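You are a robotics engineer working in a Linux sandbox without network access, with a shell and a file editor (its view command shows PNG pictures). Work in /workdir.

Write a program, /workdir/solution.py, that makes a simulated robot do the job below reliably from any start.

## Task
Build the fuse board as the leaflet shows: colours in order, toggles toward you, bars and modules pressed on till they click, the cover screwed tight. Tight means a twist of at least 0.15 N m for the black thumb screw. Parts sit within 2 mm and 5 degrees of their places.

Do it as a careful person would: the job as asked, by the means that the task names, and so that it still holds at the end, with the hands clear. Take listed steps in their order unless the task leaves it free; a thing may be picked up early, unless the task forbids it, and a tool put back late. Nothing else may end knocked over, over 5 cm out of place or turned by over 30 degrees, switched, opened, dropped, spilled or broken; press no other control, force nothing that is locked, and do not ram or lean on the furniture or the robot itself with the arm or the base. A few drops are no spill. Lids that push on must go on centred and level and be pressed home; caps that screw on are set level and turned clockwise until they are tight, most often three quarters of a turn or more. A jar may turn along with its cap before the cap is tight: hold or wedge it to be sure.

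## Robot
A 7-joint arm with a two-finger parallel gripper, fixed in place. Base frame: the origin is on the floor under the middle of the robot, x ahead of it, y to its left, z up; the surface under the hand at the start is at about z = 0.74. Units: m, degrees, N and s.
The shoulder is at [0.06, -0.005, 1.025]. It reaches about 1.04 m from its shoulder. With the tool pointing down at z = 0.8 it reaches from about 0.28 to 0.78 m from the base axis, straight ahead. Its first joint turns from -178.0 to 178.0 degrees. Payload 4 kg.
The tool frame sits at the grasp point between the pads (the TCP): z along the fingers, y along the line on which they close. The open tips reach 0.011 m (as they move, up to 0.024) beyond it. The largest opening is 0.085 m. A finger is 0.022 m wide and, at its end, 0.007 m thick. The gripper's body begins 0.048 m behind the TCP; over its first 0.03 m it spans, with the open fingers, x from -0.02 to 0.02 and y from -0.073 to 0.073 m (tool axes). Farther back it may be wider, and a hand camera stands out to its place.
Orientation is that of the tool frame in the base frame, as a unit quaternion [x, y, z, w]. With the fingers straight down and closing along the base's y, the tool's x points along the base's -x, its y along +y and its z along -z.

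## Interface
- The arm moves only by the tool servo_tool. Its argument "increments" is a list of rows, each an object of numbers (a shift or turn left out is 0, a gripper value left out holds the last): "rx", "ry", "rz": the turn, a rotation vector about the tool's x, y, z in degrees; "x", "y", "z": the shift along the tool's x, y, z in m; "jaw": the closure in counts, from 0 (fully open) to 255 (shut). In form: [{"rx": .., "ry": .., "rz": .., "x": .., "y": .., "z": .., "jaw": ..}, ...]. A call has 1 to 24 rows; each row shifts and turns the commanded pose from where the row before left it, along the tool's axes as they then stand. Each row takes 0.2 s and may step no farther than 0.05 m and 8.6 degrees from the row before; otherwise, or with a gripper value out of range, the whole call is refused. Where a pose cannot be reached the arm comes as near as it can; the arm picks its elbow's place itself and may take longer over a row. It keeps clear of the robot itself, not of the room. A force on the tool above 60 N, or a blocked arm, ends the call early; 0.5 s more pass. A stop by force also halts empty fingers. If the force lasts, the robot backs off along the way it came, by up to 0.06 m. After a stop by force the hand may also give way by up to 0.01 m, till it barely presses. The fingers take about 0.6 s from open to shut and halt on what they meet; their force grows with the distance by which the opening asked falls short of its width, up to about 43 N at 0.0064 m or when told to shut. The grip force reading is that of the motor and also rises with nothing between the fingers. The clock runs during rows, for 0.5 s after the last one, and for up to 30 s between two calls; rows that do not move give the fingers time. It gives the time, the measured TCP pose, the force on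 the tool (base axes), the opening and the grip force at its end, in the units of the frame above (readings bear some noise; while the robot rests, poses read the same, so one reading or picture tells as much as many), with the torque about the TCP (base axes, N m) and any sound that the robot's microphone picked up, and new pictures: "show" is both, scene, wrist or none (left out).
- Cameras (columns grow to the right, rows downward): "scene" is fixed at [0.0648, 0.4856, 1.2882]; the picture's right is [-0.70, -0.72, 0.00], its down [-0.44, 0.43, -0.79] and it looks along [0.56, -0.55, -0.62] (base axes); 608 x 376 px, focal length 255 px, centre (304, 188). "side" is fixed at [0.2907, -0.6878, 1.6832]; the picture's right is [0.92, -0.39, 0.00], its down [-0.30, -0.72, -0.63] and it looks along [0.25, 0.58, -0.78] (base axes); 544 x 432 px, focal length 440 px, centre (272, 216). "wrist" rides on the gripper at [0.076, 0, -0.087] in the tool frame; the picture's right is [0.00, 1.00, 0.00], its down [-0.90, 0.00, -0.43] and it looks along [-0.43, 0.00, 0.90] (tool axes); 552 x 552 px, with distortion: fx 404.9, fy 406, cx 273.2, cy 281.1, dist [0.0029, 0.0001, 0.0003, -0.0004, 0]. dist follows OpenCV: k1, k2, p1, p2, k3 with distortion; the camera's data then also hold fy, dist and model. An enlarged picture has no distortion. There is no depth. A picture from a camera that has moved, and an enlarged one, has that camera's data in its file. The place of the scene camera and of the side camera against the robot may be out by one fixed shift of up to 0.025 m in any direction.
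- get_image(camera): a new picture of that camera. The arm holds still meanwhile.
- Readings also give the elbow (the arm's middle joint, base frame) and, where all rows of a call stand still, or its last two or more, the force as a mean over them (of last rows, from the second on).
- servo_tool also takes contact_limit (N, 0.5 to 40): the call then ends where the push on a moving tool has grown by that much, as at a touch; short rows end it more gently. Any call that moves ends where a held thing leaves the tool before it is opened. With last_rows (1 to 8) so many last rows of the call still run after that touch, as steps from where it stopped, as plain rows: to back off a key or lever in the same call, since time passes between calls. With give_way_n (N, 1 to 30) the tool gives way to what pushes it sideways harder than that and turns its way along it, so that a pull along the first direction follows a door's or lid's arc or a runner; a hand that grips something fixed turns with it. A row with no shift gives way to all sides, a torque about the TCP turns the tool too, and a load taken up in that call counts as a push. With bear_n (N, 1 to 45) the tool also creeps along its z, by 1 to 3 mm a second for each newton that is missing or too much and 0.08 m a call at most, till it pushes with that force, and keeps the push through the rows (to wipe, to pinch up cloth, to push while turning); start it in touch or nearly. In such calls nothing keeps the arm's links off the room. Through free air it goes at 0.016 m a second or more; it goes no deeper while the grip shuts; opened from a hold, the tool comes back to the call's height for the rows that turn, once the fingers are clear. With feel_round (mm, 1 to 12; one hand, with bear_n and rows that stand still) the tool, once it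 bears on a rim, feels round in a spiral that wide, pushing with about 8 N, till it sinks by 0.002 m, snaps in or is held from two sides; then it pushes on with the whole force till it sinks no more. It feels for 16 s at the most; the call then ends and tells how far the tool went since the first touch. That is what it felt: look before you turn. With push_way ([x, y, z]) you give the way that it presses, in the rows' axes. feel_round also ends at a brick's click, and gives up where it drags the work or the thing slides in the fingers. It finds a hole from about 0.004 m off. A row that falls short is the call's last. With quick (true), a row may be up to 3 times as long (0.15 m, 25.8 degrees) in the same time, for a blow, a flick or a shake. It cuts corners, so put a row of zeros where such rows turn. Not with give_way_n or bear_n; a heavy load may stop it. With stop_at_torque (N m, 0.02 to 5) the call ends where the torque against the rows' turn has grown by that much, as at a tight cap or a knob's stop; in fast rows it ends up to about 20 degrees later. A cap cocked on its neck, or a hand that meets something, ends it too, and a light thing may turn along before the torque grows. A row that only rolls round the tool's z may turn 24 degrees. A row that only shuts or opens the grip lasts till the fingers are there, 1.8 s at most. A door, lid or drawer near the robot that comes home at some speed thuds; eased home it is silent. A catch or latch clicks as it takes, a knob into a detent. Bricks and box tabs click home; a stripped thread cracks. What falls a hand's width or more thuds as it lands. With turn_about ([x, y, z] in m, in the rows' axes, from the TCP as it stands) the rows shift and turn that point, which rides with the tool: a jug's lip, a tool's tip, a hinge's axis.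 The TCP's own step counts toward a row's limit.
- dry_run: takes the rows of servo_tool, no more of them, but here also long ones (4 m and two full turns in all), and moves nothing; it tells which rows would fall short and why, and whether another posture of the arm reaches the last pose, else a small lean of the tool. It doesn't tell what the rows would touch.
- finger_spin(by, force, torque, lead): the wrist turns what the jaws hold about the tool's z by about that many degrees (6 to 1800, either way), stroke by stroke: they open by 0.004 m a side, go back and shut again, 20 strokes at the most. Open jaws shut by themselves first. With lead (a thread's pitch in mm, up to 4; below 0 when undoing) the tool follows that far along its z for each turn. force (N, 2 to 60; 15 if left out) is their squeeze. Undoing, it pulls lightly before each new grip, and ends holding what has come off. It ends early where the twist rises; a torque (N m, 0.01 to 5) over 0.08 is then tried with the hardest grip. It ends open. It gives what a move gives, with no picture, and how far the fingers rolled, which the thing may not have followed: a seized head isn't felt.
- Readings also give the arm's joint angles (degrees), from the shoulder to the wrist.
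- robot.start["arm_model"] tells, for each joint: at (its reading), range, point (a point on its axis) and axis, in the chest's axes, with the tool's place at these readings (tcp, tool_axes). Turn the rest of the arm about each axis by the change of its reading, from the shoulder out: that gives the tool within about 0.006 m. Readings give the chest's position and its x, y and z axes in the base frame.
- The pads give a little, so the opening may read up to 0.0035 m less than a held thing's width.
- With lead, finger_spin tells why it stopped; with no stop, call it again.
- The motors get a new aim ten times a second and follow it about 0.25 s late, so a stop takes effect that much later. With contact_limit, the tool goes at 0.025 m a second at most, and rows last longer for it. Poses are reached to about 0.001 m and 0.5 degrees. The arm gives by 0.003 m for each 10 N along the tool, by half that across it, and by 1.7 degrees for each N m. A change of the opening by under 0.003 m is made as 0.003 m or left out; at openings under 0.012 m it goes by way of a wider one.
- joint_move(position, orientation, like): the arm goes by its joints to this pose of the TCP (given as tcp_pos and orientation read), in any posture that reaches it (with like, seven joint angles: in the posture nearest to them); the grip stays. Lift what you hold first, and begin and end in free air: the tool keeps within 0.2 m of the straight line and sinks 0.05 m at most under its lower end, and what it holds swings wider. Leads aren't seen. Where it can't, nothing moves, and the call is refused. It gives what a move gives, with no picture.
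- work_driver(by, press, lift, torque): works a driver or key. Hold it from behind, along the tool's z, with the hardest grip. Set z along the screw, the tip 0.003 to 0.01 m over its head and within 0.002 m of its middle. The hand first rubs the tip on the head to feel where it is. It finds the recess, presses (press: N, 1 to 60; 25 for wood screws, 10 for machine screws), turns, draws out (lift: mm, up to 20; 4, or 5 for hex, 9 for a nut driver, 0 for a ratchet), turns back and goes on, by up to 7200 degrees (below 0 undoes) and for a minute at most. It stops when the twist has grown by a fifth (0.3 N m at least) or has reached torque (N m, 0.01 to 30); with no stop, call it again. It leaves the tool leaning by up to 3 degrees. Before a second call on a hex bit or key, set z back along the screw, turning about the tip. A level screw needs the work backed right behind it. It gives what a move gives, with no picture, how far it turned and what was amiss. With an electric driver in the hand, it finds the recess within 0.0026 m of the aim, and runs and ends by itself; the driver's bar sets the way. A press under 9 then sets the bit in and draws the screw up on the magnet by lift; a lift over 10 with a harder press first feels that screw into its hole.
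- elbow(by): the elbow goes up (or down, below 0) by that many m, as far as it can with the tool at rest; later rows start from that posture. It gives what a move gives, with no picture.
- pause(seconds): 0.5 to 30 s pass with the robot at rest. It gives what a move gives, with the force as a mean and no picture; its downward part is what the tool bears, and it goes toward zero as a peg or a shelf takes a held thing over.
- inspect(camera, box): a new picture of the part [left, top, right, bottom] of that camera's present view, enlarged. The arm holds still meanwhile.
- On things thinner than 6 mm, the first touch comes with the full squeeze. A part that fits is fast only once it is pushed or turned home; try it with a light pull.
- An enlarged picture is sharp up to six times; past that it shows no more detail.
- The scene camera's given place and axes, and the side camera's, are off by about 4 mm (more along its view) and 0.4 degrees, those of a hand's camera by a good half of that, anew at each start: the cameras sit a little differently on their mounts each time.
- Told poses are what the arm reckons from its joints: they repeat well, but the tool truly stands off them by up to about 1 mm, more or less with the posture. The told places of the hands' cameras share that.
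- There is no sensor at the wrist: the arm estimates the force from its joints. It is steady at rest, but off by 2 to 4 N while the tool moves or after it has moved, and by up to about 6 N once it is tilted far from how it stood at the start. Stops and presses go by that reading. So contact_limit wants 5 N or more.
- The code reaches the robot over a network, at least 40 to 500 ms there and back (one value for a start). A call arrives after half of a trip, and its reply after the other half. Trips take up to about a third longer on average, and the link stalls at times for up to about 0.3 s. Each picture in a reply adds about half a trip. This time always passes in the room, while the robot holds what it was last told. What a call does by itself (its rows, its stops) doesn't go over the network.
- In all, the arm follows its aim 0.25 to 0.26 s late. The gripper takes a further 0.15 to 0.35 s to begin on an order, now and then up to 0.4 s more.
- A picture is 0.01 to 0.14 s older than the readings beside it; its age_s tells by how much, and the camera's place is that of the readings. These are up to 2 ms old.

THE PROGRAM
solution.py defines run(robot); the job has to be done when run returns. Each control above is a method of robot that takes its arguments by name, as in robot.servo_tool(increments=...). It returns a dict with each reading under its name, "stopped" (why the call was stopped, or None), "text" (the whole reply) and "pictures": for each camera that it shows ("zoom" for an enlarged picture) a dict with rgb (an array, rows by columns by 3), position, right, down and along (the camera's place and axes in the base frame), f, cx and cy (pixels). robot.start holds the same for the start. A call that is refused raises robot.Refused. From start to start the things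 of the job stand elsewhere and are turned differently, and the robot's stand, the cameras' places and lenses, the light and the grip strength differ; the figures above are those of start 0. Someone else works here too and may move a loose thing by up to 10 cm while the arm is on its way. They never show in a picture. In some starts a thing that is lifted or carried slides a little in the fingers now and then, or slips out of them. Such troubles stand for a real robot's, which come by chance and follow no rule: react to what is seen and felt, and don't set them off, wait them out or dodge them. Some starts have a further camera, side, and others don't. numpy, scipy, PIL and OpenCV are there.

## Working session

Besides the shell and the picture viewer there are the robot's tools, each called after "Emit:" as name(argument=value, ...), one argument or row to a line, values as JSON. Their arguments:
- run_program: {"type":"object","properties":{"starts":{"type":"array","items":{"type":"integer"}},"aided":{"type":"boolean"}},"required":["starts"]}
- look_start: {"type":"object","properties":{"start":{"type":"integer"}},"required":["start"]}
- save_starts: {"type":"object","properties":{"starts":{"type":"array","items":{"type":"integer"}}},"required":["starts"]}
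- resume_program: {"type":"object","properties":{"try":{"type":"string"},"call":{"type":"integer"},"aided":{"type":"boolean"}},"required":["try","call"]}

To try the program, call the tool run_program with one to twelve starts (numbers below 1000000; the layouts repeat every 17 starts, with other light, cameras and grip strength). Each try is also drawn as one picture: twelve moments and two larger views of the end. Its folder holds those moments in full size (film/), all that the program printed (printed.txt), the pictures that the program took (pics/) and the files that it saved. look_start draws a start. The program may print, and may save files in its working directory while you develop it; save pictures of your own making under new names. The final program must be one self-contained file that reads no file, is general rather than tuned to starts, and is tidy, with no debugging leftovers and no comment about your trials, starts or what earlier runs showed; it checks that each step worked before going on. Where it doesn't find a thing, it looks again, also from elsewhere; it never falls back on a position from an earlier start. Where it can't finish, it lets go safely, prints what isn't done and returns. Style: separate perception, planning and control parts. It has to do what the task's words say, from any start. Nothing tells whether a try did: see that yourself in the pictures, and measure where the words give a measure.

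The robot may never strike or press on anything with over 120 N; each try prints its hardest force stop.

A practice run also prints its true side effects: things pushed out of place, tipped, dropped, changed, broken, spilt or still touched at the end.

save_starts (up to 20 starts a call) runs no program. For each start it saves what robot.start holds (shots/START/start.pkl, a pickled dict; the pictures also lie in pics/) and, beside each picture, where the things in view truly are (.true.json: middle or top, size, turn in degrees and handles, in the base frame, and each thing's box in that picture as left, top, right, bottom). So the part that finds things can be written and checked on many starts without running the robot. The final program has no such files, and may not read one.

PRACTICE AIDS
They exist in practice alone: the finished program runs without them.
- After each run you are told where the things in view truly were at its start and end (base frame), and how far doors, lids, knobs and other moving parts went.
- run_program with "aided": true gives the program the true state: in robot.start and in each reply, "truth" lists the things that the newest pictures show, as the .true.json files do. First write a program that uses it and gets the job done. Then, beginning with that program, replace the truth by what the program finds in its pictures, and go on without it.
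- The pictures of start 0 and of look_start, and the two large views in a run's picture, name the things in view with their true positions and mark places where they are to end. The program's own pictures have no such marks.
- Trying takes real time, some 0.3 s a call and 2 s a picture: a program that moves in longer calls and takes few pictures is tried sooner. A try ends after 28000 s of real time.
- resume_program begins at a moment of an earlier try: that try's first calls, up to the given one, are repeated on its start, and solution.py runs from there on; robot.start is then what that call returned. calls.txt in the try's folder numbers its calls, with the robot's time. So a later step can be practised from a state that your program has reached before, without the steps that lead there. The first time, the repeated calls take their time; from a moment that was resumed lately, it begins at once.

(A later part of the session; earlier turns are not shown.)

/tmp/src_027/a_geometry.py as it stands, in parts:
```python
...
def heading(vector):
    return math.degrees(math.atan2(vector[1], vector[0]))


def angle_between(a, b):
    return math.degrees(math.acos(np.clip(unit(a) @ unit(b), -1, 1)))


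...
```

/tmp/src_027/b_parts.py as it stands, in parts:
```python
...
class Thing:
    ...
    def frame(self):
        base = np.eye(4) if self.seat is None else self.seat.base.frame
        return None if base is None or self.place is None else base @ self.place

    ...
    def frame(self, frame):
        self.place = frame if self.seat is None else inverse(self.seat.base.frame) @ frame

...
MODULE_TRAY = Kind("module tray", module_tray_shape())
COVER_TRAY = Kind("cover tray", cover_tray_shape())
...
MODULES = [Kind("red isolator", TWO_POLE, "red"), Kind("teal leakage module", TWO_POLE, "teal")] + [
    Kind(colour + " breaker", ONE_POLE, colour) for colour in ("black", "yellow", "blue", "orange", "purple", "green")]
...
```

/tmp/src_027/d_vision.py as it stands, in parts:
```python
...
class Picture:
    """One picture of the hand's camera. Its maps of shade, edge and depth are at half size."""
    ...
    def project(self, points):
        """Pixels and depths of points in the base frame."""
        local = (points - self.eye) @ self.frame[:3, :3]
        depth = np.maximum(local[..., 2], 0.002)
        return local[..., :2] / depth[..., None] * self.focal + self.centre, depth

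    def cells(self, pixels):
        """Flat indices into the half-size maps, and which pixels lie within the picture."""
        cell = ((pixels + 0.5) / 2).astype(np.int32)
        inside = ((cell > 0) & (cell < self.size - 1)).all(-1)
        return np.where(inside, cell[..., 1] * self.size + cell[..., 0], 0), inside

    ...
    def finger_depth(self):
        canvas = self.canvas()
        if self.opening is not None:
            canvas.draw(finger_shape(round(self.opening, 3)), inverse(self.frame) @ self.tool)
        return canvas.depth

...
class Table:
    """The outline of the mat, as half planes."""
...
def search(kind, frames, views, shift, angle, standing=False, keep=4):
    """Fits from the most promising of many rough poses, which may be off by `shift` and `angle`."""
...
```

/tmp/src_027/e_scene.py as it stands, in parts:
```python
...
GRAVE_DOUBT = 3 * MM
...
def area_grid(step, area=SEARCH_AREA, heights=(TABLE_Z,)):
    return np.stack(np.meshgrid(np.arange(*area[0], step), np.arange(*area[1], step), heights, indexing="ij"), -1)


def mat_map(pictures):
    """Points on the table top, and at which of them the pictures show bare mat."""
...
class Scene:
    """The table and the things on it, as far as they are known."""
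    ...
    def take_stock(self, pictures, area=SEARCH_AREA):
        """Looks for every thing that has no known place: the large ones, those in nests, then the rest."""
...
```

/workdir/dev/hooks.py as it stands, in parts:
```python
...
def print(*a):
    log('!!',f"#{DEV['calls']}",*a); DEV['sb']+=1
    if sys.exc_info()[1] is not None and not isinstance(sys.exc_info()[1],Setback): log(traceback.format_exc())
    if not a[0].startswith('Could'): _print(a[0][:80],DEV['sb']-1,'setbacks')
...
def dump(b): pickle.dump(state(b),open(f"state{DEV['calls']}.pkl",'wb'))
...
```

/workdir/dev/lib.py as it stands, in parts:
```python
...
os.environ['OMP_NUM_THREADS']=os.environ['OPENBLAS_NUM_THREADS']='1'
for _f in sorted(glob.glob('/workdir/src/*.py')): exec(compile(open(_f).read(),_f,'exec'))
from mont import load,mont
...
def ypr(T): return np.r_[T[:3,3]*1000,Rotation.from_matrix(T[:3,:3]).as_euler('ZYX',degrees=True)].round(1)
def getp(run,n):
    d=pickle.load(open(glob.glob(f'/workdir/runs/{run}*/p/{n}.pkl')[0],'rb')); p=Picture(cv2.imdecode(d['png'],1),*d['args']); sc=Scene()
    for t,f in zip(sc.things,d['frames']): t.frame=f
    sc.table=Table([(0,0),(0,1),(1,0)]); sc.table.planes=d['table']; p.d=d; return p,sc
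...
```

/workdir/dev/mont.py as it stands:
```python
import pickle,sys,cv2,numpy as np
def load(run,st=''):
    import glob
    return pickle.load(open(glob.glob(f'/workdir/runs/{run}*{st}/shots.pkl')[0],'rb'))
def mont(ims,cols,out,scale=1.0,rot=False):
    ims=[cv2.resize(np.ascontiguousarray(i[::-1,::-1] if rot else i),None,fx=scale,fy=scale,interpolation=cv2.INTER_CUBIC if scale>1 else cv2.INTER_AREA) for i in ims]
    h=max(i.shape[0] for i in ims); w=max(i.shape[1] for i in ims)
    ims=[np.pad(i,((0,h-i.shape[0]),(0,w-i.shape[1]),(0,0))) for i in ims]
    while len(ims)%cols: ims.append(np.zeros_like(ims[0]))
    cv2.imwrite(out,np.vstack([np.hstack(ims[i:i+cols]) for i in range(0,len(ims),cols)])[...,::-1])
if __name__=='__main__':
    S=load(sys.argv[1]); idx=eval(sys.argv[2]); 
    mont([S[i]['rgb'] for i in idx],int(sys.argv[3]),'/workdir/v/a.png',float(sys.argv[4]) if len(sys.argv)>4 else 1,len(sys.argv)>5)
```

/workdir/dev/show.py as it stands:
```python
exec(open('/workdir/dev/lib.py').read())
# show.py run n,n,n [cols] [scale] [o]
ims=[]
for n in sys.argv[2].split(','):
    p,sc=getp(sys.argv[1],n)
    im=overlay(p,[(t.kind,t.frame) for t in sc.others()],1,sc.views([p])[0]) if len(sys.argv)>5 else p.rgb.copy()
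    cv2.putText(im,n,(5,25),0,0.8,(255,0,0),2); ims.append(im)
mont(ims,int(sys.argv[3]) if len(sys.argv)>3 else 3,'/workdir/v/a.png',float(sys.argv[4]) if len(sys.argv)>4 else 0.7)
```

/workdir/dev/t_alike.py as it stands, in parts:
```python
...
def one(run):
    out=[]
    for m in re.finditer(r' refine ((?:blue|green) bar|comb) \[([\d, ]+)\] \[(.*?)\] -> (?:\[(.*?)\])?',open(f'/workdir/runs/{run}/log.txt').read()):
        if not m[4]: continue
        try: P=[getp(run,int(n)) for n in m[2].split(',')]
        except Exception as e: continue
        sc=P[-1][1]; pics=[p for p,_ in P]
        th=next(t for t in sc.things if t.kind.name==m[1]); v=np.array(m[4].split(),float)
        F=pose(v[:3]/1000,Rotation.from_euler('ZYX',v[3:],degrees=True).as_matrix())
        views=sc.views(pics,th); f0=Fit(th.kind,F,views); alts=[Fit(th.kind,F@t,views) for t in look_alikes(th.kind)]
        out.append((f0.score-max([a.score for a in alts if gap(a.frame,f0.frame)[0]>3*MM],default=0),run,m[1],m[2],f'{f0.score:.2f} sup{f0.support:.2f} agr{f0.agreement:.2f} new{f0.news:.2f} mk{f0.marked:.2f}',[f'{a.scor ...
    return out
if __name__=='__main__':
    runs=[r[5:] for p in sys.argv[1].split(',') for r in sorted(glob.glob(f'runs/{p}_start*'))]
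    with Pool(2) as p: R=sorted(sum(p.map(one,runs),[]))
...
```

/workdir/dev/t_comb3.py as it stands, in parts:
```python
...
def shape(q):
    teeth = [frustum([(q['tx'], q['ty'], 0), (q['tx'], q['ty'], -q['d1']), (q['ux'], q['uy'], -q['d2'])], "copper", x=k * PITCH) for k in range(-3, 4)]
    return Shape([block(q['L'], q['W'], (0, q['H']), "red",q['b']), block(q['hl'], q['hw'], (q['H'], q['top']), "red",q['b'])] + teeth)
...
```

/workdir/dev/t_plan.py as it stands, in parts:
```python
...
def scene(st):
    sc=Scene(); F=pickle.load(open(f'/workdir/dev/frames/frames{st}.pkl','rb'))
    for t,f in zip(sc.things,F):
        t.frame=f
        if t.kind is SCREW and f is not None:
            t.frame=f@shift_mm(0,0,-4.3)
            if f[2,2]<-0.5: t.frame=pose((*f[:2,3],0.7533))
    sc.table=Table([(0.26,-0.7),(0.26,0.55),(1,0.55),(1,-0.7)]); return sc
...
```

View /workdir/v/a.png

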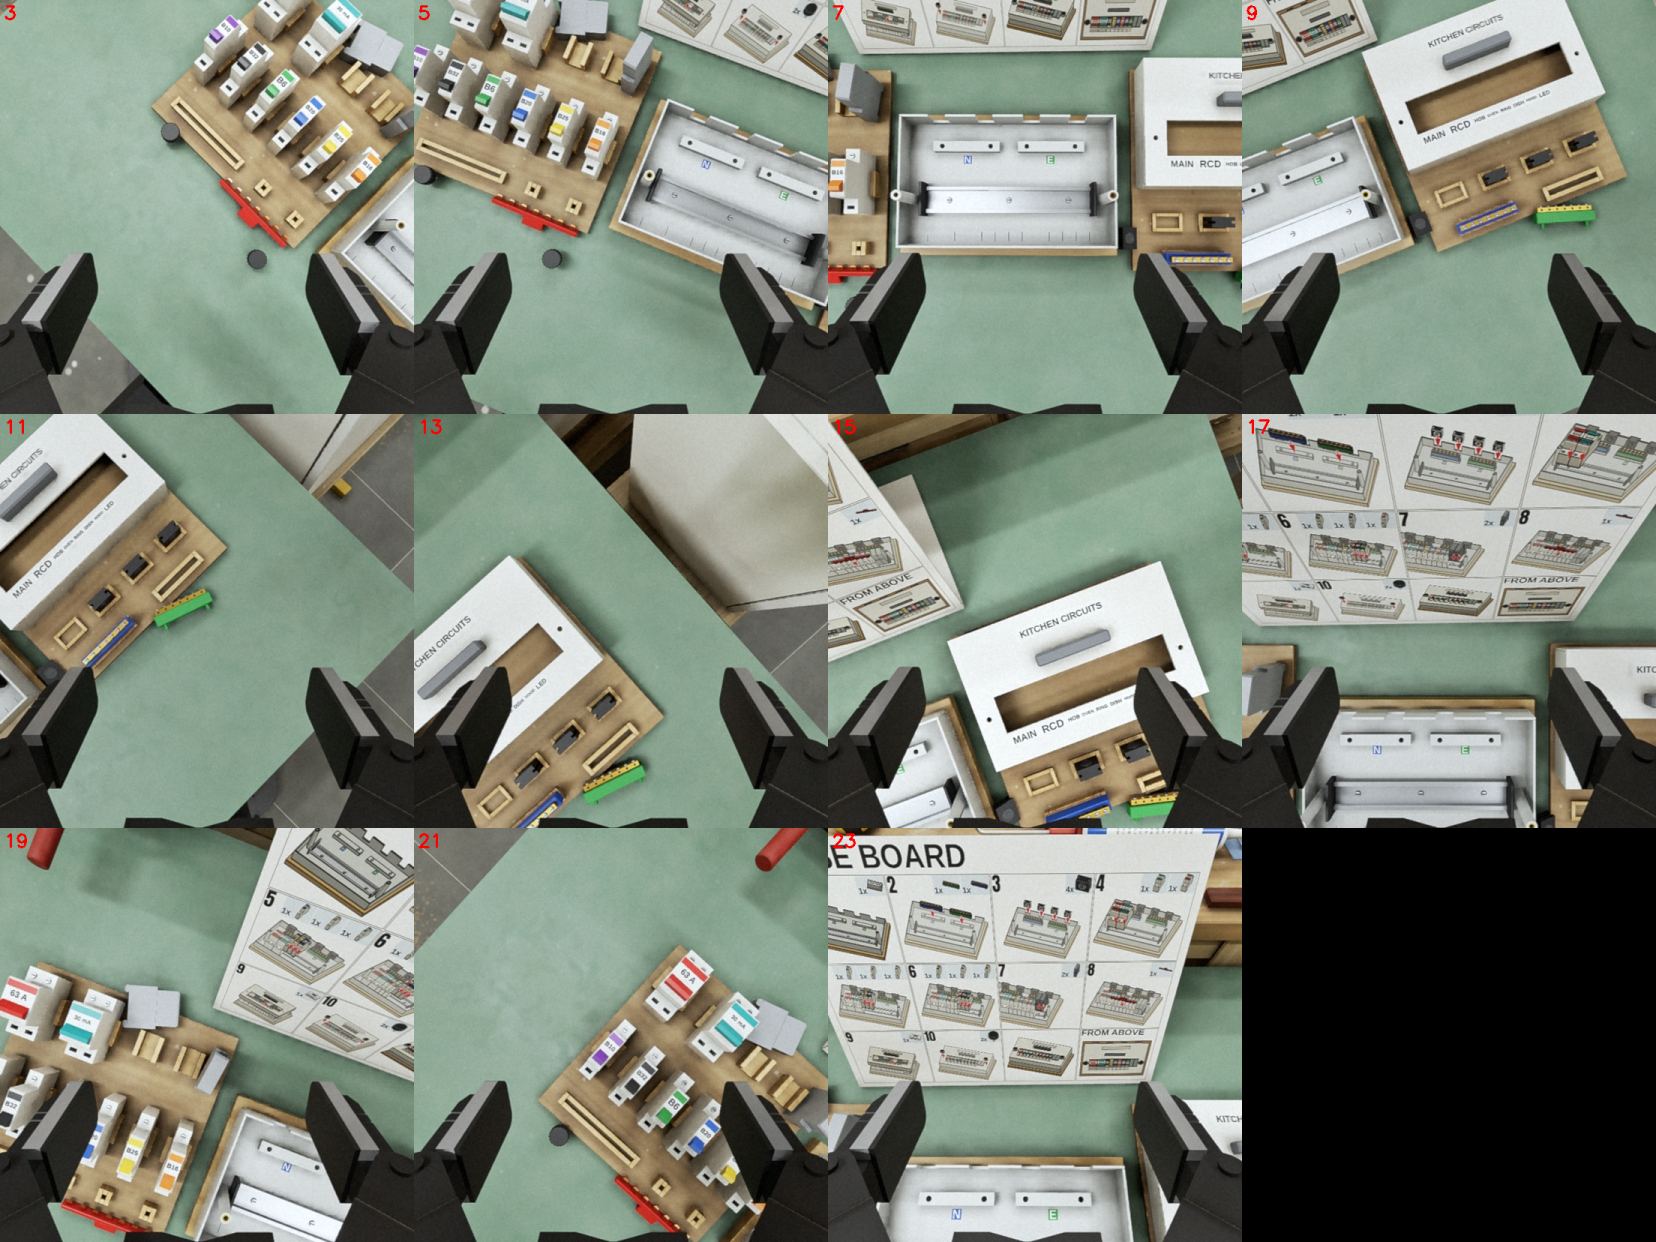

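```bash
cd /workdir; ls dev | tr '\n' ' '; grep -e '^  S' runs/027_start116/log.txt | cut -c1-120; awk '/== 7 /,/#330/' runs/027_start116/log.txt | cut -c1-190 | head -100
```

```text
base.py base2.py e1.py e2.py ed.py frames he0.npy hooks.py ins.py lg.sh lib.py lint.py lq.sh m_case.py m_fing.py m_fing2.py m_leaf.py m_mod.py m_rect.py m_rest.py m_rest2.py m_rest3.py m_tray.py mfit.py mont.py show.py slips.py t1.py t2.py t_alike.py t_alike2.py t_asm.py t_b.py t_bias.py t_black.py t_cal.py t_comb.py t_comb2.py t_comb3.py t_comb4.py t_comb5.py t_dim.py t_first.py t_first2.py t_hold.py t_list.py t_plan.py t_q.py t_ref.py t_rest.py t_s2.py t_stroke.py t_survey.py t_x.py tri.py x1.py x2.py x3.py x30.py   S case [ 516.3 -160.3  739.3  -89.8   -0.     0. ] 2.0
  S module tray [560.5 142.3 739.6 -90.1   0.    0. ] 3.0
  S cover tray [ 506.2 -483.5  740.   -91.    -0.    -0. ] 2.0
  S cover [ 636.3 -485.9  749.9  -91.    -0.2    0.3] 2.0
  S leaflet [ 755.3 -172.7  743.9  -90.     0.    -0. ] 2.0
  S comb [403.9 269.6 745.2 -81.9   0.1  90.3] 0.9000000000000001
  S red isolator [675.4 248.4 748.4  89.8  -0.3  -0.5] 3.0
  S teal leakage module [674.5 174.  748.6  89.9  -0.    0.1] 3.0
  S black breaker [561.2 213.2 749.   89.8   0.1  -0.1] 3.0
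  S yellow breaker [560.   72.  748.7  89.9   0.    0.6] 3.0
  S blue breaker [560.2 119.1 748.6  90.   -0.    0.5] 3.0
  S orange breaker [559.4  25.  749.1  89.9  -0.1   1.3] 3.0
  S purple breaker [561.3 260.3 749.2  89.7  -0.3  -0.4] 3.0
  S green breaker [561.2 166.1 748.7  90.    0.   -1.1] 3.0
  S blue bar [ 425.3 -400.3  746.3  -84.4   -0.3   89.5] 2.0
  S green bar [ 414.1 -501.9  747.1   89.2    1.2   93.9] 2.0
  S blank [740.3 117.7 754.2   2.5 -78.5  79.3] 2.0
  S blank [677.  290.5 745.4 102.1  -0.4  11.7] 0.9000000000000001
  S cable entry [ 507.5 -387.6  748.4  -91.2    0.    -0.7] 2.0
  S cable entry [ 505.2 -515.7  748.8  -90.7   -0.    -0.6] 2.0
  S cable entry [ 644.1 -300.8  740.6   49.7    0.6   -0.7] 2.0
  S cable entry None 2.0
  S thumb screw [386.9 -25.5 752.3  -4.3   1.7  -2.9] 2.0
  S thumb screw [483.2 295.9 752.7   0.8   2.5  -1.7] 2.0
== 7 fit the cable entry call 248 t 515.9 cpu 67 pics 72
 stretch
   #249 519s se7  [ 577.3 -186.6 1000.1] e1.0/0.4  F [-1.3  0.8  0.2] w19.2 q[ -4  36  29  67 -16  81 -58]  
   #250 521s jo0  [ 454.3 -143.1 1060.3] e0.6/0.1  F [-0.7 -1.2 -0.8] w19.2 q[-19  15   1  86   0  79 -69]  
   #251 525s jo0  [ 263.7 -304.6 1051.6] e0.4/0.1  F [-1.3  1.  -0.6] w19.2 q[-52 -10   4 122   2  40  -1]  
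   #252 527s se4  [ 263.9 -304.6 1051.8] e0.2/0.1  F [-1.1  0.9 -0.6] w85.2 q[-52 -10   3 122   2  40  -1]  
   #254 530s se8  [ 366.7 -200.8 1052.1] e0.3/0.3  F [-1.9  1.  -0.7] w85.2 q[-40 -10  -6 121  -2  40   2]  
   #256 533s se8  [ 420.2  -71.3 1052.2] e0.5/0.1  F [-1.5 -0.3  0. ] w85.2 q[-32 -10 -17 121  -7  40   7]  
   #258 535s se8  [ 419.9   69.4 1051.7] e0.9/0.3  F [-1.2 -0.3  1.6] w85.2 q[-20 -11 -25 121 -11  41  12]  
   #260 538s se8  [ 364.5  204.8 1051.9] e0.8/0.3  F [ 0.2 -1.   0.6] w85.2 q[ -8 -12 -34 121 -15  41  16]  
   #262 541s se10  [ 567.9  303.7 1028.6] e1.0/0.4  F [-1.  -0.1  0.5] w85.2 q[  8  20 -30 103  33  22 -29]  
   #264 544s se10  [ 643.3  101.3 1028.8] e0.8/0.4  F [-1.1  1.2 -0.4] w85.2 q[-10  19 -25 104  26  20 -23]  
   #266 547s se10  [ 641.  -113.5 1029.3] e0.9/0.2  F [-2.   0.   0.5] w85.2 q[-28  18 -22 104  23  20 -20]  
   #268 550s se10  [ 561.6 -314.1 1029.5] e0.8/0.4  F [-0.7  0.2  0.5] w85.2 q[-45  18 -16 104  16  19 -14]  
   #270 553s se10  [ 416.2 -472.8 1029.2] e1.4/0.5  F [-0.3 -1.3  0.1] w85.2 q[-63  18 -13 104  13  19 -11]  
   #272 558s se16  [ 634.4 -111.  1052.3] e2.0/0.6  F [-1.4  0.9 -0.6] w85.2 q[-12  13  -1 115  23   1 -22]  
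 review [253, 255, 257, 259, 261, 263, 265, 267, 269, 271, 273] [('cable entry', array([ 214.8,   44.9,  759.7, -163.9,   56.2,  -68.3]))]
   #274 571s se24  [237.6  25.  914.4] e2.6/0.4  F [-1.5  0.6  1.1] w85.2 q[-26  22 -36 121   6  70  -7]  
   #275 573s se4  [238.5  24.5 839. ] e1.9/0.4  F [-1.  -1.2  0.2] w85.2 q[-22  33 -32 126  11  55 -11]  
   #277 578s se23  [246.1  43.7 835.2] e2.5/0.3  F [-0.9 -1.2 -0.6] w85.2 q[-12  39 -60 132  43  61  49]  
   #278 579s se1  [245.4  44.9 837.5] e0.5/0.5  F [-1.  -1.1  0.2] w85.2 q[-13  39 -60 132  42  61  50]  
   #280 583s se13  [245.5 -30.6 803.4] e0.8/0.4  F [ 0.6 -1.5  1. ] w85.2 q[-89  80 -75 123  39  66 124]  
 refine cable entry [276, 279, 281] [ 214.8   44.9  759.7 -163.9   56.2  -68.3] -> None
   #282 588s se15  [244.6  63.4 831.4] e0.6/0.5  F [-1.9  0.4  0.2] w85.2 q[  8  46 -51 125  41  72  37]  
   #284 593s se24  [229.4   0.  833.4] e0.2/0.2  F [ 0.8 -1.3 -0.4] w85.2 q[-48  35 -39 130   8  49  20]  
   #285 595s se4  [225.7  -6.2 833.1] e0.6/0.3  F [ 0.1 -0.4  0.7] w85.2 q[-53  37 -36 130   3  50  19]  
 refine cable entry [276, 279, 281, 283, 286] [ 214.8   44.9  759.7 -163.9   56.2  -68.3] -> None
!! #286 Could not fit the cable entry yet: it is not where it was.
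   #287 598s se9  [225.5  -6.5 891.7] e0.5/0.3  F [ 0.7 -0.9  0.9] w85.2 q[-58  27 -40 127  -2  61  22]  
   #288 601s se8  [284.5  24.2 957.8] e1.0/0.3  F [ 0.2 -0.8  0.7] w85.2 q[-39  11 -46 118   3  68  -2]  
   #290 605s se17  [188.7 154.3 927.7] e1.0/0.2  F [-1.5  0.4  1.2] w85.2 q[ 36  29 -56 122  32  81 -54]  
   #292 611s se24  [234.2 -30.2 931.2] e0.9/0.5  F [-0.1  0.  -0.5] w85.2 q[-45   6 -21 129  -8  62 -18]  
   #293 614s se9  [206.  -84.3 931.4] e1.8/0.3  F [ 0.4 -0.8  2.1] w85.2 q[-68  10  -8 130 -17  66 -12]  
 review [289, 291, 294] [('cable entry', None)]
   #295 620s se24  [116.7 -73.2 908.7] e1.4/0.2  F [ 0.5 -0.6  0.2] w85.2 q[-84  23  28 138 -19  70 -88]  
   #296 621s se1  [115.9 -73.  907.6] e2.1/0.6  F [ 0.5 -0.8  1.3] w85.2 q[-84  24  29 138 -19  70 -88]  
   #297 622s se1  [115.9 -72.9 910.6] e0.9/0.2  F [ 0.5 -0.9  1.2] w85.2 q[-84  23  29 138 -19  70 -89]  
   #299 627s se24  [182.6  25.8 923.8] e53.9/28.0  F [-1.4 -1.   0.6] w85.2 q[  -9    0  -22  136    1   61 -176]  {'out of reach, approached as far as the arm can': 'row 19 (row 19: joint 7
   #300 628s se7  [182.7  25.6 924.7] e108.2/55.1  F [-1.4 -0.7  0.7] w85.2 q[  -9    0  -22  136    1   61 -176]  {'out of reach, approached as far as the arm can': 'row 1 (row 1: joint 7 a
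 stretch
   #301 630s se6  [ 181.9   26.1 1000.3] e1.0/0.5  F [-0.4  0.8 -0.8] w85.2 q[ -15  -10  -24  126   -1   79 -169]  
   #302 634s jo0  [ 287.2  352.7 1059.8] e0.5/0.1  F [-1.1  0.4 -0.3] w85.2 q[ 56  15  -1  86   0  79 -92]  
   #303 639s se20  [181.9 189.9 969. ] e85.4/27.2  F [-1.8  0.   0. ] w85.2 q[ 119   12   46  120   12   72 -175]  {'out of reach, approached as far as the arm can': "row 14 (row 14: the arm
!! #303 Could not fit the cable entry yet: the arm fell short.
 stretch
   #304 640s se4  [ 181.7  189.8 1000.4] e0.5/0.0  F [-1.5 -0.4  0.4] w85.2 q[ 124    8   49  116   13   78 -176]  
   #305 645s jo0  [ 286.4  353.5 1060. ] e0.4/0.2  F [-1.   0.3 -0.6] w85.2 q[ 58  15   1  86   0  79 -92]  
   #306 651s jo0  [ 356.1  293.7 1051.8] e0.5/0.2  F [ 0.6 -1.1  0.2] w85.2 q[ 42  -3  -2 115   0  39   1]  
   #307 652s se4  [ 356.   293.8 1051.6] e0.5/0.2  F [ 0.5 -1.1  0.1] w85.2 q[ 42  -3  -2 115   0  39   1]  
   #309 655s se8  [ 446.9  154.2 1051.5] e0.7/0.3  F [-0.4  0.6 -0.5] w85.2 q[ 30  -3   8 116   1  39  -1]  
   #311 658s se8  [ 476.5   -2.2 1051.9] e0.9/0.2  F [-1.4 -0.6  0.6] w85.2 q[ 19  -4  19 116   2  39  -1]  
   #313 660s se8  [ 446.1 -158.  1051.9] e0.7/0.2  F [-0.8  1.  -0.9] w85.2 q[  8  -4  28 116   4  39  -3]  
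   #315 663s se8  [ 353.5 -295.4 1051.6] e0.4/0.1  F [-1.4 -0.3 -0.4] w85.2 q[ -4  -5  38 117   6  39  -6]  
   #317 666s se11  [ 550.9 -442.7 1032.3] e1.3/0.2  F [-0.6  0.1  0.6] w85.2 q[-21  35  38  72 -29  56  19]  
   #319 670s se11  [ 676.7 -237.1 1032.5] e1.2/0.2  F [-0.9 -0.9 -0.1] w85.2 q[ -3  34  33  72 -25  55  17]  
   #321 673s se11  [ 721.2   -1.2 1032.6] e0.8/0.1  F [-1.1  0.7  1.9] w85.2 q[ 15  33  28  72 -21  54  14]  
   #323 676s se11  [ 677.9  235.5 1033.3] e0.7/0.3  F [-1.1 -0.9 -0.1] w85.2 q[ 34  33  23  71 -17  53  11]  
   #325 679s se11  [ 552.3  441.1 1033.1] e0.5/0.2  F [0.  0.1 1.2] w85.2 q[ 52  32  17  72 -13  52   9]  
   #327 684s se18  [ 644.6   -2.  1051.8] e0.8/0.4  F [-0.9 -0.2  1.2] w85.2 q[  0  13   1 114 -30   2  31]  
 review [308, 310, 312, 314, 316, 318, 320, 322, 324, 326, 328] [('cable entry', None)]
!! #328 Could not fit the cable entry yet: it is not to be seen.
 stretch
   #329 693s se5  [ 610.1   -1.2 1051.7] e0.5/0.2  F [-0.1  0.1  0.9] w85.2 q[ -2   9  -2 120 -30   0  31]  
   #330 698s jo0  [ 480.1   -1.4 1060.2] e0.5/0.1  F [-1.6 -0.1  1.2] w85.2 q[ 2 15  3 86 -1 79  1]  
```

```bash
cd /workdir; cat dev/t_survey.py; python dev/show.py 027_start116 11,13,253,255,269,271,316,318 4 0.75 o
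```

```text
exec(open('/workdir/dev/lib.py').read())
import json
def truth(st):
    t=json.load(open(glob.glob(f'/workdir/shots/{st%17}/pics/*scene.true.json')[0])); return t if isinstance(t,list) else t['things']
def survey(st):
    S=load('0',f'start{st}'); M=mount(S); t=time.time(); C=camera_correction(pic(S[12],M)); t1=time.time()
    if C is None: print('NO CORRECTION'); C=np.eye(4)
    P=[pic(p,M,C) for p in S[1:11]]; g=colour_gains(P); P=[pic(p,M,C,g) for p in S[1:12]]
    sc=Scene(); grid,bare=mat_map(P[:10]); sc.table=Table(grid[bare][:,:2]); sc.take_stock(P)
    print(st,'C',twist(C)[:3]*1000,np.degrees(twist(C)[3:]),'t',round(t1-t,1),round(time.time()-t1,1))
    return sc,P
def report(st,sc,verbose):
    tr=truth(st)
    for th in sc.things:
        f=getattr(th,'fit',None) if th.frame is not None else None; e=''; bad=th.frame is None
        c=[k for k in tr if all(w in k['name'] for w in th.kind.name.split()) and th.kind not in (COVER_TRAY,)]
        if c and f:
            mid=carry(f.frame,th.shape.middle); k=min(c,key=lambda k:np.linalg.norm(mid-k['centre'])); d=np.linalg.norm(mid-k['centre'])*1000; tl=angle_between(f.frame[:3,2],Z)-k.get('tilt',0)
            e=f'err {d:.1f} tilt {tl:.0f}'; bad|=d>4 or abs(tl)>8
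        if f: bad|=f.support<0.42
        if verbose or bad: print('  ','BAD' if bad else '   ',th.kind.name.ljust(20),'none' if f is None else f'{ypr(f.frame)} sight {f.sight:.1f} agr {f.agreement:.2f} new {f.news:.2f} sup {f.support:.2f} mk {f.marked:.2f} {e}')
if __name__=='__main__':
    for st in eval(sys.argv[1]):
        sc,P=survey(st); report(st,sc,len(sys.argv)>2)
        pickle.dump([t.frame for t in sc.things],open(f'/tmp/frames{st}.pkl','wb'))
        V=sc.views(P)
        cv2.imwrite(f'/workdir/v/s{st}.png',np.hstack([overlay(P[i],[(t.kind,t.frame) for t in sc.others()],1,V[i]) for i in ((3,6,1,8) if P[0].eye[1]<0 else (1,8,3,6))])[...,::-1])
```

View /workdir/v/a.png

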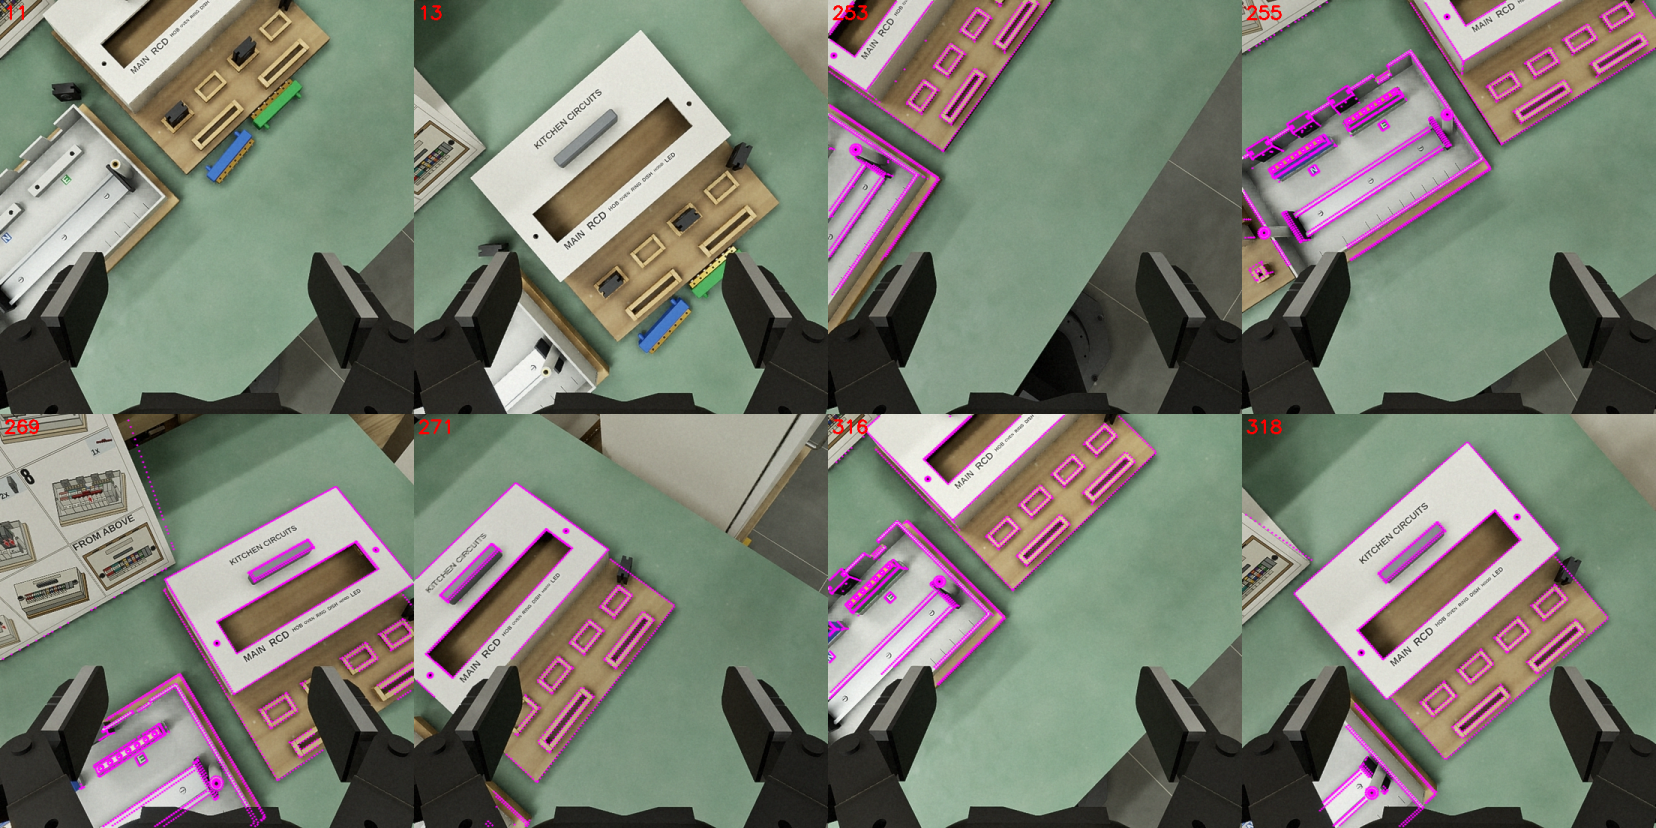

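```bash
cd /workdir; cat > dev/t_cover.py <<'EOF'
exec(open('/workdir/dev/lib.py').read())
from scipy.spatial import HalfspaceIntersection
for run in [r[5:] for r in sorted(glob.glob('runs/02[67]_start*'))]:
    n=sorted(int(f.split('/')[-1][:-4]) for f in glob.glob(f'runs/{run}/p/*.pkl'))
    p,sc=getp(run,n[30]); V=HalfspaceIntersection(sc.table.planes,np.array([.5,0])).intersections
    print(run,int(run.split('start')[1])%17,V.min(0),V.max(0), 'trays',ypr(sc.module_tray.frame)[:2],ypr(sc.cover_tray.frame)[:2])
run='027_start116'
def cov(ns):
    G=area_grid(0.04,((0.2,0.96),(-0.8,0.72)),(0.76,))[:,:,0]; c=np.zeros(G.shape[:2],int)
    for n in ns:
        p,sc=getp(run,n); cells,ins=p.cells(p.project(G)[0]); c+=ins&(p.finger_depth.flat[cells]==np.inf)
    for row,x in zip(c[::-1],G[::-1,0,0]): print(f'{x:.2f}',''.join(str(v) if v else '.' for v in row[::-1]))
    print('     y from .68 to -.8')
cov(range(3,24,2)); cov(range(253,274,2)); cov(range(308,329,2))
EOF
python dev/t_cover.py
```

```text
026_start104 2 [ 0.22 -0.62] [0.97 0.64] trays [605.  290.8] [ 554.3 -334. ]
026_start105 3 [ 0.22 -0.72] [0.97 0.59] trays [604.1 192.8] [ 554.6 -432.1]
026_start106 4 [ 0.22 -0.67] [0.97 0.64] trays [602.8 241.9] [ 558.5 -388.3]
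026_start107 5 [ 0.17 -0.57] [0.97 0.64] trays [558.1 342.5] [ 504.4 -284.5]
026_start109 7 [ 0.27 -0.62] [0.97 0.64] trays [646.9 269. ] [ 605.3 -333.1]
026_start111 9 [ 0.22 -0.62] [0.97 0.64] trays [605.  292.5] [ 566.5 -335.9]
026_start112 10 [ 0.17 -0.72] [0.97 0.59] trays [553.8 192.8] [ 503.2 -432.2]
026_start113 11 [ 0.27 -0.67] [0.97 0.64] trays [654.3 241.7] [ 604.6 -382.8]
026_start114 12 [ 0.22 -0.72] [0.97 0.59] trays [603.9 193.3] [ 554.8 -432.6]
026_start115 13 [ 0.22 -0.62] [0.97 0.64] trays [605.7 293.5] [ 555.4 -333.5]
027_start116 14 [ 0.17 -0.75] [0.97 0.54] trays [560.5 142.3] [ 506.2 -483.5]
027_start117 15 [ 0.17 -0.62] [0.97 0.64] trays [554.5 293. ] [ 510.5 -334.4]
027_start118 16 [ 0.27 -0.67] [0.97 0.64] trays [658.7 244.1] [ 606.6 -383.5]
027_start119 0 [ 0.27 -0.67] [0.97 0.64] trays [654.3 242.5] [ 605.7 -380.7]
027_start120 1 [ 0.27 -0.72] [0.97 0.59] trays [640.4 184.3] [ 603.8 -432.8]
027_start122 3 [ 0.22 -0.72] [0.97 0.59] trays [604.7 193. ] [ 555.4 -432.2]
027_start124 5 [ 0.17 -0.57] [0.97 0.64] trays [559.1 343. ] [ 505.7 -282.5]
027_start129 10 [ 0.17 -0.72] [0.97 0.59] trays [557.2 190.4] [ 503.1 -433.5]
027_start130 11 [ 0.27 -0.67] [0.97 0.64] trays [655.  242.2] [ 604.5 -382.8]
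027_start131 12 [ 0.22 -0.72] [0.97 0.59] trays [604.2 192.2] [ 553.1 -430. ]
0.92 .....121122333332223333322111.........
0.88 ....222212233333323333332212221.......
0.84 ...22222212333344244333321222222......
0.80 ..1222222234455555555544322222221.....
0.76 .111222233455555575555555332222111....
0.72 11112223445644555755544564432221111...
0.68 111112444456535455545346544442211111..
0.64 1111244444444354555453444444442111111.
0.60 11113444344445555556544444344431111111
0.56 11122343344445555455554444334322111111
0.52 1122233334455556545655554433432221111.
0.48 122222333445544221225455443332222211..
0.44 22222233344521222122212544333222222...
0.40 122212233332222223222222343332122211..
0.36 11211123331222333333322213332111211...
0.32 .111112231122334434433221133211111....
0.28 ..1111111112233323233322111221111.....
0.24 ...1111111122221....222211111111......
0.20 ....111..11221.......12211..111.......
     y from .68 to -.8
0.92 ...1112222222233333332333333332111....
0.88 .1111122222222333333323333333211221...
0.84 111111122222223333333333333332122222..
0.80 1111111222222343333343333333312222221.
0.76 11111112222233544555544333332222222221
0.72 11111111224444644545765543332222222221
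0.68 11111112344434443545554544442222222211
0.64 11111113443334443545554534653222222211
0.60 .1111122333344446565555434644322222111
0.56 ..112222333345545654565544434432221111
0.52 ...22212333345443444455544434343211111
0.48 ..112111333333334443345445543344211111
0.44 ...12111233233212221444345543343111111
0.40 ...11111222222222222222334433333211111
0.36 ....1111122112223233222233333332221111
0.32 .....111121112233433332223233321121111
0.28 ......111.11123344544322212232211221..
0.24 ......111..1223334344332111222111211..
0.20 .......1...11222...23332111211111111..
     y from .68 to -.8
0.92 .....111122333332223333322111.........
0.88 ....222212233333323333332212221.......
0.84 ...22222212333344244333321222222......
0.80 ..1222222234455556555544322222221.....
0.76 .111222233555455575554555332222111....
0.72 11112223445644555765544554432221111...
0.68 111113444456535455545336544443211111..
0.64 1111244443444355555453444444442111111.
0.60 11113444343444556556544444344431111111
0.56 11122343344444555455554454334322111111
0.52 1122233334455556545655554433332221111.
0.48 122222333445543221223455443332222211..
0.44 22221233334521222122212544333222222...
0.40 122111233332222223222122343332112211..
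0.36 11211123321222333333322212332111211...
0.32 .111112231122333434433221133211111....
0.28 ..1111111112233323233322111211111.....
0.24 ...1111.1112222.....2222111.1111......
0.20 ....111..11121.......12211..111.......
     y from .68 to -.8
```

```bash
cd /workdir; python - <<'EOF'
import json,glob
t=json.load(open(glob.glob('/workdir/shots/14/pics/*scene.true.json')[0])); t=t if isinstance(t,list) else t['things']
print(t[5]); print(t[6]); print([k['name'] for k in t])
EOF
sed -n 1,150p src/d_vision.py
```

```text
{'name': 'white fuse board cover', 'centre': [0.635, -0.485, 0.776], 'size': [0.274, 0.168, 0.055], 'yaw': -91.0, 'tilt': 0, 'foot_top_z': [0.749, 0.804], 'box': [100, 104, 159, 167]}
{'name': 'red isolator module', 'centre': [0.668, 0.248, 0.789], 'size': [0.036, 0.082, 0.078], 'yaw': -90.0, 'tilt': 0, 'foot_top_z': [0.75, 0.828], 'box': [130, 301, 176, 335]}
['fuse board case', 'black cable entry', 'black cable entry', 'black cable entry', 'black cable entry', 'white fuse board cover', 'red isolator module', 'teal leakage module', 'black breaker module', 'yellow breaker module', 'blue breaker module', 'orange breaker module', 'purple breaker module', 'green breaker module', 'grey blank module', 'grey blank module']


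# ======================================================================================
# Perception: pictures, and the fitting of shapes to their colours and edges
# ======================================================================================

# How each shade looks to the camera, in light and in shadow.
SHADES = {
    "mat": [(150, 178, 154), (112, 140, 114), (62, 84, 62), (186, 206, 190)],
    "wood": [(180, 148, 106), (222, 194, 142), (122, 88, 46), (196, 176, 140), (76, 54, 26), (130, 106, 74)],
    "light": [(230, 228, 224), (196, 194, 194), (180, 182, 192), (190, 182, 168)],
    "grey": [(150, 142, 128), (130, 130, 134), (116, 106, 92)],
    "dark": [(78, 78, 82), (46, 45, 44), (20, 19, 16), (66, 62, 54)],
    "red": [(200, 52, 50), (226, 92, 84), (120, 24, 20)],
    "orange": [(236, 140, 50), (240, 172, 90), (190, 96, 20)],
    "yellow": [(232, 214, 70), (238, 228, 120), (180, 150, 30)],
    "green": [(50, 150, 64), (120, 200, 130), (24, 92, 30)],
    "teal": [(60, 176, 178), (110, 200, 200), (24, 110, 110)],
    "blue": [(66, 110, 206), (120, 160, 226), (32, 60, 130)],
    "purple": [(140, 70, 190), (184, 134, 216), (84, 36, 116)],
}

# How well each colour of a surface agrees with each shade seen in its place.
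AGREEMENT = {
    "mat": {"mat": 1, "dark": 0.35},
    "wood": {"wood": 1, "dark": 0.4, "grey": 0.25, "orange": 0.5, "yellow": 0.3},
    "white": {"light": 1, "grey": 1, "dark": 0.35, "wood": 0.3, "mat": 0.1},
    "grey": {"light": 0.9, "grey": 1, "dark": 0.85, "mat": 0.1, "wood": 0.1},
    "black": {"dark": 1, "grey": 0.6},
    "steel": {"light": 1, "grey": 1, "dark": 0.8, "wood": 0.5, "mat": 0.5},
    "brass": {"yellow": 1, "wood": 0.9, "orange": 0.9, "light": 0.7, "dark": 0.5, "grey": 0.4},
    "copper": {"orange": 1, "wood": 1, "red": 0.7, "light": 0.7, "yellow": 0.5, "dark": 0.3},
    "red": {"red": 1, "orange": 0.3, "dark": 0.1},
    "orange": {"orange": 1, "wood": 0.3, "red": 0.3},
    "yellow": {"yellow": 1, "wood": 0.2},
    "green": {"green": 1, "mat": 0.15, "dark": 0.1},
    "teal": {"teal": 1, "mat": 0.1},
    "blue": {"blue": 1, "dark": 0.1},
    "purple": {"purple": 1},
    "anything": dict.fromkeys(SHADES, 1),
}
COLOURS = list(AGREEMENT) + ["own"]
AGREES = np.array([[row.get(shade, 0) for shade in SHADES] for row in AGREEMENT.values()], np.float32)
MAT_RGB = np.array((146, 170, 146))
EDGE_BINS = 6


def shade_features(rgb):
    rgb = np.asarray(rgb, np.float32)
    level = rgb.max(-1) + 25
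    return np.stack([(rgb[..., 0] - rgb[..., 1]) / level, (rgb[..., 1] - rgb[..., 2]) / level, 0.2 * np.log(level)], -1)


def classify(rgb):
    samples = shade_features([sample for samples in SHADES.values() for sample in samples])
    shade = np.array([k for k, samples in enumerate(SHADES.values()) for _ in samples], np.uint8)
    return shade[(shade_features(rgb) @ samples.T - (samples ** 2).sum(1) / 2).argmax(-1)]


def palette(kind):
    """Colour numbers of a shape's solids as they are on this kind of thing."""
    return np.array([*range(len(AGREEMENT)), COLOURS.index(kind.colour or "anything")], np.uint8)


class Canvas:
    """A camera's depth map and colour map, into which shapes are drawn."""

    def __init__(self, size, focal, centre):
        self.size, self.focal, self.centre = size, focal, centre
        cells = np.arange(size, dtype=np.float32)
        self.across, self.down = ((cells - np.float32(c)) / np.float32(focal) for c in centre)
        self.depth = np.full((size, size), np.inf, np.float32)
        self.colour = np.zeros((size, size), np.uint8)

    def draw(self, shape, seen_at):
        """Draws a shape whose pose in the camera's frame is `seen_at`."""
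        for solid in shape.solids:
            corners = carry(seen_at, solid.corners)
            if corners[:, 2].max() < 0.01:
                continue
            pixels = corners[:, :2] / np.maximum(corners[:, 2:], 0.002) * self.focal + self.centre
            (left, top), (right, bottom) = np.clip([pixels.min(0), pixels.max(0) + 1], 0, self.size).astype(int)
            if left == right or top == bottom:
                continue
            normals = solid.planes[:, :3] @ seen_at[:3, :3].T
            heights = solid.planes[:, 3] - normals @ seen_at[:3, 3]
            slopes = (-normals / np.where(abs(heights) < 1e-7, 1e-7, heights)[:, None]).astype(np.float32)
            nearness = (slopes[:, 0, None] * self.across[left:right])[:, None] + (
                slopes[:, 1, None] * self.down[top:bottom] + slopes[:, 2, None])[:, :, None]
            enter = nearness[heights > 0].min(0, initial=np.inf)
            depth = self.depth[top:bottom, left:right]
            hit = (enter > nearness[heights <= 0].max(0, initial=0)) & (enter > 1 / depth) & (enter < 200)
            depth[hit] = 1 / enter[hit]
            self.colour[top:bottom, left:right][hit] = COLOURS.index(solid.colour)


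class Picture:
    """One picture of the hand's camera. Its maps of shade, edge and depth are at half size."""

    def __init__(self, rgb, frame, focal, centre, tool, opening, gains=1.0):
        self.rgb, self.frame, self.focal, self.centre = rgb, frame, focal, np.array(centre, float)
        self.tool, self.opening, self.gains = tool, opening, gains
        self.size = len(rgb) // 2
        self.eye = frame[:3, 3]
        self._layers = {}

    def project(self, points):
        """Pixels and depths of points in the base frame."""
        local = (points - self.eye) @ self.frame[:3, :3]
        depth = np.maximum(local[..., 2], 0.002)
        return local[..., :2] / depth[..., None] * self.focal + self.centre, depth

    def cells(self, pixels):
        """Flat indices into the half-size maps, and which pixels lie within the picture."""
        cell = ((pixels + 0.5) / 2).astype(np.int32)
        inside = ((cell > 0) & (cell < self.size - 1)).all(-1)
        return np.where(inside, cell[..., 1] * self.size + cell[..., 0], 0), inside

    def shows(self, point, margin=0.0):
        pixel, depth = self.project(point)
        return (abs(pixel - self.size) < self.size + (margin * self.focal / depth)[..., None]).all(-1) & (depth > 0.02)

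    def canvas(self):
        return Canvas(self.size, self.focal / 2, (self.centre - 0.5) / 2)

    def small(self):
        small = cv2.resize(self.rgb, (self.size, self.size), interpolation=cv2.INTER_AREA)
        return cv2.GaussianBlur(small, (0, 0), 0.5)

    def shades(self):
        return classify(self.small * np.float32(self.gains))

    def edge_distances(self):
        """For each direction of an edge, the distance to the nearest one, in quarters of a cell."""
        toned = cv2.LUT(self.small, TONE.astype(np.uint8))
        dx, dy = (cv2.Sobel(toned, cv2.CV_16S, *order) for order in ((1, 0), (0, 1)))
        edges = cv2.Canny(dx, dy, 40, 80, L2gradient=True) > 0
        dx, dy = dx.astype(np.float32), dy.astype(np.float32)
        direction = np.arctan2(2 * (dx * dy).sum(-1), (dx * dx - dy * dy).sum(-1)) / 2 * EDGE_BINS / math.pi
        maps = []
        for k in range(EDGE_BINS):
            alike = abs((direction - k + EDGE_BINS / 2) % EDGE_BINS - EDGE_BINS / 2) < 0.9
            distance = cv2.distanceTransform((~(edges & alike)).astype(np.uint8), cv2.DIST_L2, 3)
            maps.append(np.minimum(distance * 4, 255).astype(np.uint8).ravel())
        return np.array(maps)
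```

```bash
cd /workdir; cat > dev/t_sv.py <<'EOF'
import sys,os
exec(open('/workdir/dev/lib.py').read().replace('/workdir/src/',os.environ.get('SRC','/workdir/src')+'/'))
import json,re
from multiprocessing import Pool
def truth(st):
    t=json.load(open(glob.glob(f'/workdir/shots/{st%17}/pics/*scene.true.json')[0])); return t if isinstance(t,list) else t['things']
def sweep_of(run):
    log=open(f'/workdir/runs/{run}/log.txt').read()
    n=int(re.search(r'== 1 .*? call (\d+)',log)[1]); s=pickle.load(open(f'/workdir/runs/{run}/state{n}.pkl','rb'))
    ns=sorted(int(f.split('/')[-1][:-4]) for f in glob.glob(f'/workdir/runs/{run}/p/*.pkl'))
    P=[]
    for k in ns:
        p=getp(run,k)[0]
        if p.opening<0.06: break
        P.append(Picture(p.rgb,p.frame@s['corr'],p.focal,p.centre,p.tool,p.opening,s['gains']))
    sc=Scene(); grid,bare=mat_map(P[:-1]); sc.table=Table(grid[bare][:,:2]); return sc,P
def errors(st,sc):
    tr=truth(st); out=[]
    b=[np.array(k['centre']) for k in tr if 'breaker' in k['name']]
    if sc.module_tray.frame is not None:
        d=np.linalg.norm(np.mean(b,0)[:2]-sc.module_tray.frame[:2,3])*1000
        if d>2.5: out.append(f'tray{d:.0f}')
    for th in sc.things:
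        if th.frame is None: out.append('NO '+th.kind.name); continue
        c=[k for k in tr if all(w in k['name'] for w in th.kind.name.split()) and th.kind not in (COVER_TRAY,MODULE_TRAY)]
        if c:
            k=min(c,key=lambda k:np.linalg.norm(th.middle-k['centre'])); d=np.linalg.norm(th.middle-k['centre'])*1000
            tl=abs(angle_between(th.frame[:3,2],Z)-k.get('tilt',0))
            rev=th.kind in MODULES and k['tilt']<20 and abs((heading(th.frame[:3,0])-k['yaw']+180)%360-180)>20
            if d>4.5 or tl>10 or rev: out.append(f"{th.kind.name[:9]}:{d:.0f}/{tl:.0f}{'R'*int(rev)}{'?'*(th.doubt>=GRAVE_DOUBT)}")
    return out
def one(run):
    sc,P=sweep_of(run); t=time.process_time(); sc.take_stock(P); t=time.process_time()-t
    st=int(run.split('start')[1]); pickle.dump([x.frame for x in sc.things],open(f'/tmp/sv_{run}.pkl','wb'))
    return f"{run} L{st%17} t{t:.0f} doubt{sum(x.doubt>=GRAVE_DOUBT for x in sc.parts)} "+' '.join(errors(st,sc))
if __name__=='__main__':
    runs=[r[5:] for p in sys.argv[1].split(',') for r in sorted(glob.glob(f'runs/{p}' if 'start' in p else f'runs/{p}_start*'))]
    with Pool(2) as p:
        for r in p.imap(one,runs): print(r,flush=True)
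EOF
time python dev/t_sv.py 024,025,026,027 2>&1 | tee /tmp/sv_old.txt | cut -c1-200
```

```text
024_start86 L1 t22 doubt1 
024_start90 L5 t24 doubt1 cable ent:2/56 NO thumb screw
024_start91 L6 t20 doubt0 
024_start92 L7 t21 doubt2 
024_start93 L8 t18 doubt2 
024_start94 L9 t23 doubt0 
024_start95 L10 t23 doubt3 cable ent:5/2?
024_start96 L11 t23 doubt1 
024_start97 L12 t17 doubt1 
024_start98 L13 t22 doubt1 
025_start100 L15 t26 doubt0 cable ent:1/32
025_start101 L16 t20 doubt0 
025_start102 L0 t18 doubt0 
025_start103 L1 t19 doubt1 
025_start108 L6 t19 doubt0 
025_start110 L8 t19 doubt2 
025_start87 L2 t24 doubt2 
025_start88 L3 t19 doubt1 
025_start89 L4 t25 doubt0 
025_start99 L14 t21 doubt0 
026_start104 L2 t20 doubt1 
026_start105 L3 t19 doubt1 
026_start106 L4 t22 doubt2 cable ent:5/83? cable ent:3/16
026_start107 L5 t27 doubt8 tray4 red isola:4/2R? black bre:627/100R? yellow br:3/1R? blue brea:5/1R? orange br:6/0R? purple br:5/0R? green bre:3/0R? NO thumb screw
026_start109 L7 t20 doubt2 
026_start111 L9 t23 doubt1 
026_start112 L10 t23 doubt4 cable ent:3/165?
026_start113 L11 t26 doubt1 
026_start114 L12 t17 doubt1 
026_start115 L13 t22 doubt1 
027_start116 L14 t23 doubt10 tray6 red isola:7/1R? teal leak:7/0R? black bre:7/0R? yellow br:7/1R? blue brea:7/1R? orange br:6/1R? purple br:7/0R? green bre:7/1R? NO cable entry
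027_start117 L15 t22 doubt1 
027_start118 L16 t20 doubt0 
027_start119 L0 t18 doubt1 
027_start120 L1 t18 doubt1 
027_start122 L3 t21 doubt3 
027_start124 L5 t31 doubt9 tray5 red isola:5/1R? black bre:5/0R? NO yellow breaker orange br:6/1R? NO green breaker blank:165/89? blank:124/1? NO thumb screw
027_start129 L10 t28 doubt6 tray4 black bre:361/105R? purple br:6/1R? green bre:5/1R? blank:153/1?
027_start130 L11 t20 doubt1 
027_start131 L12 t20 doubt1 NO cable entry
real	7m29.983s
user	14m29.530s
sys	0m4.069s
```

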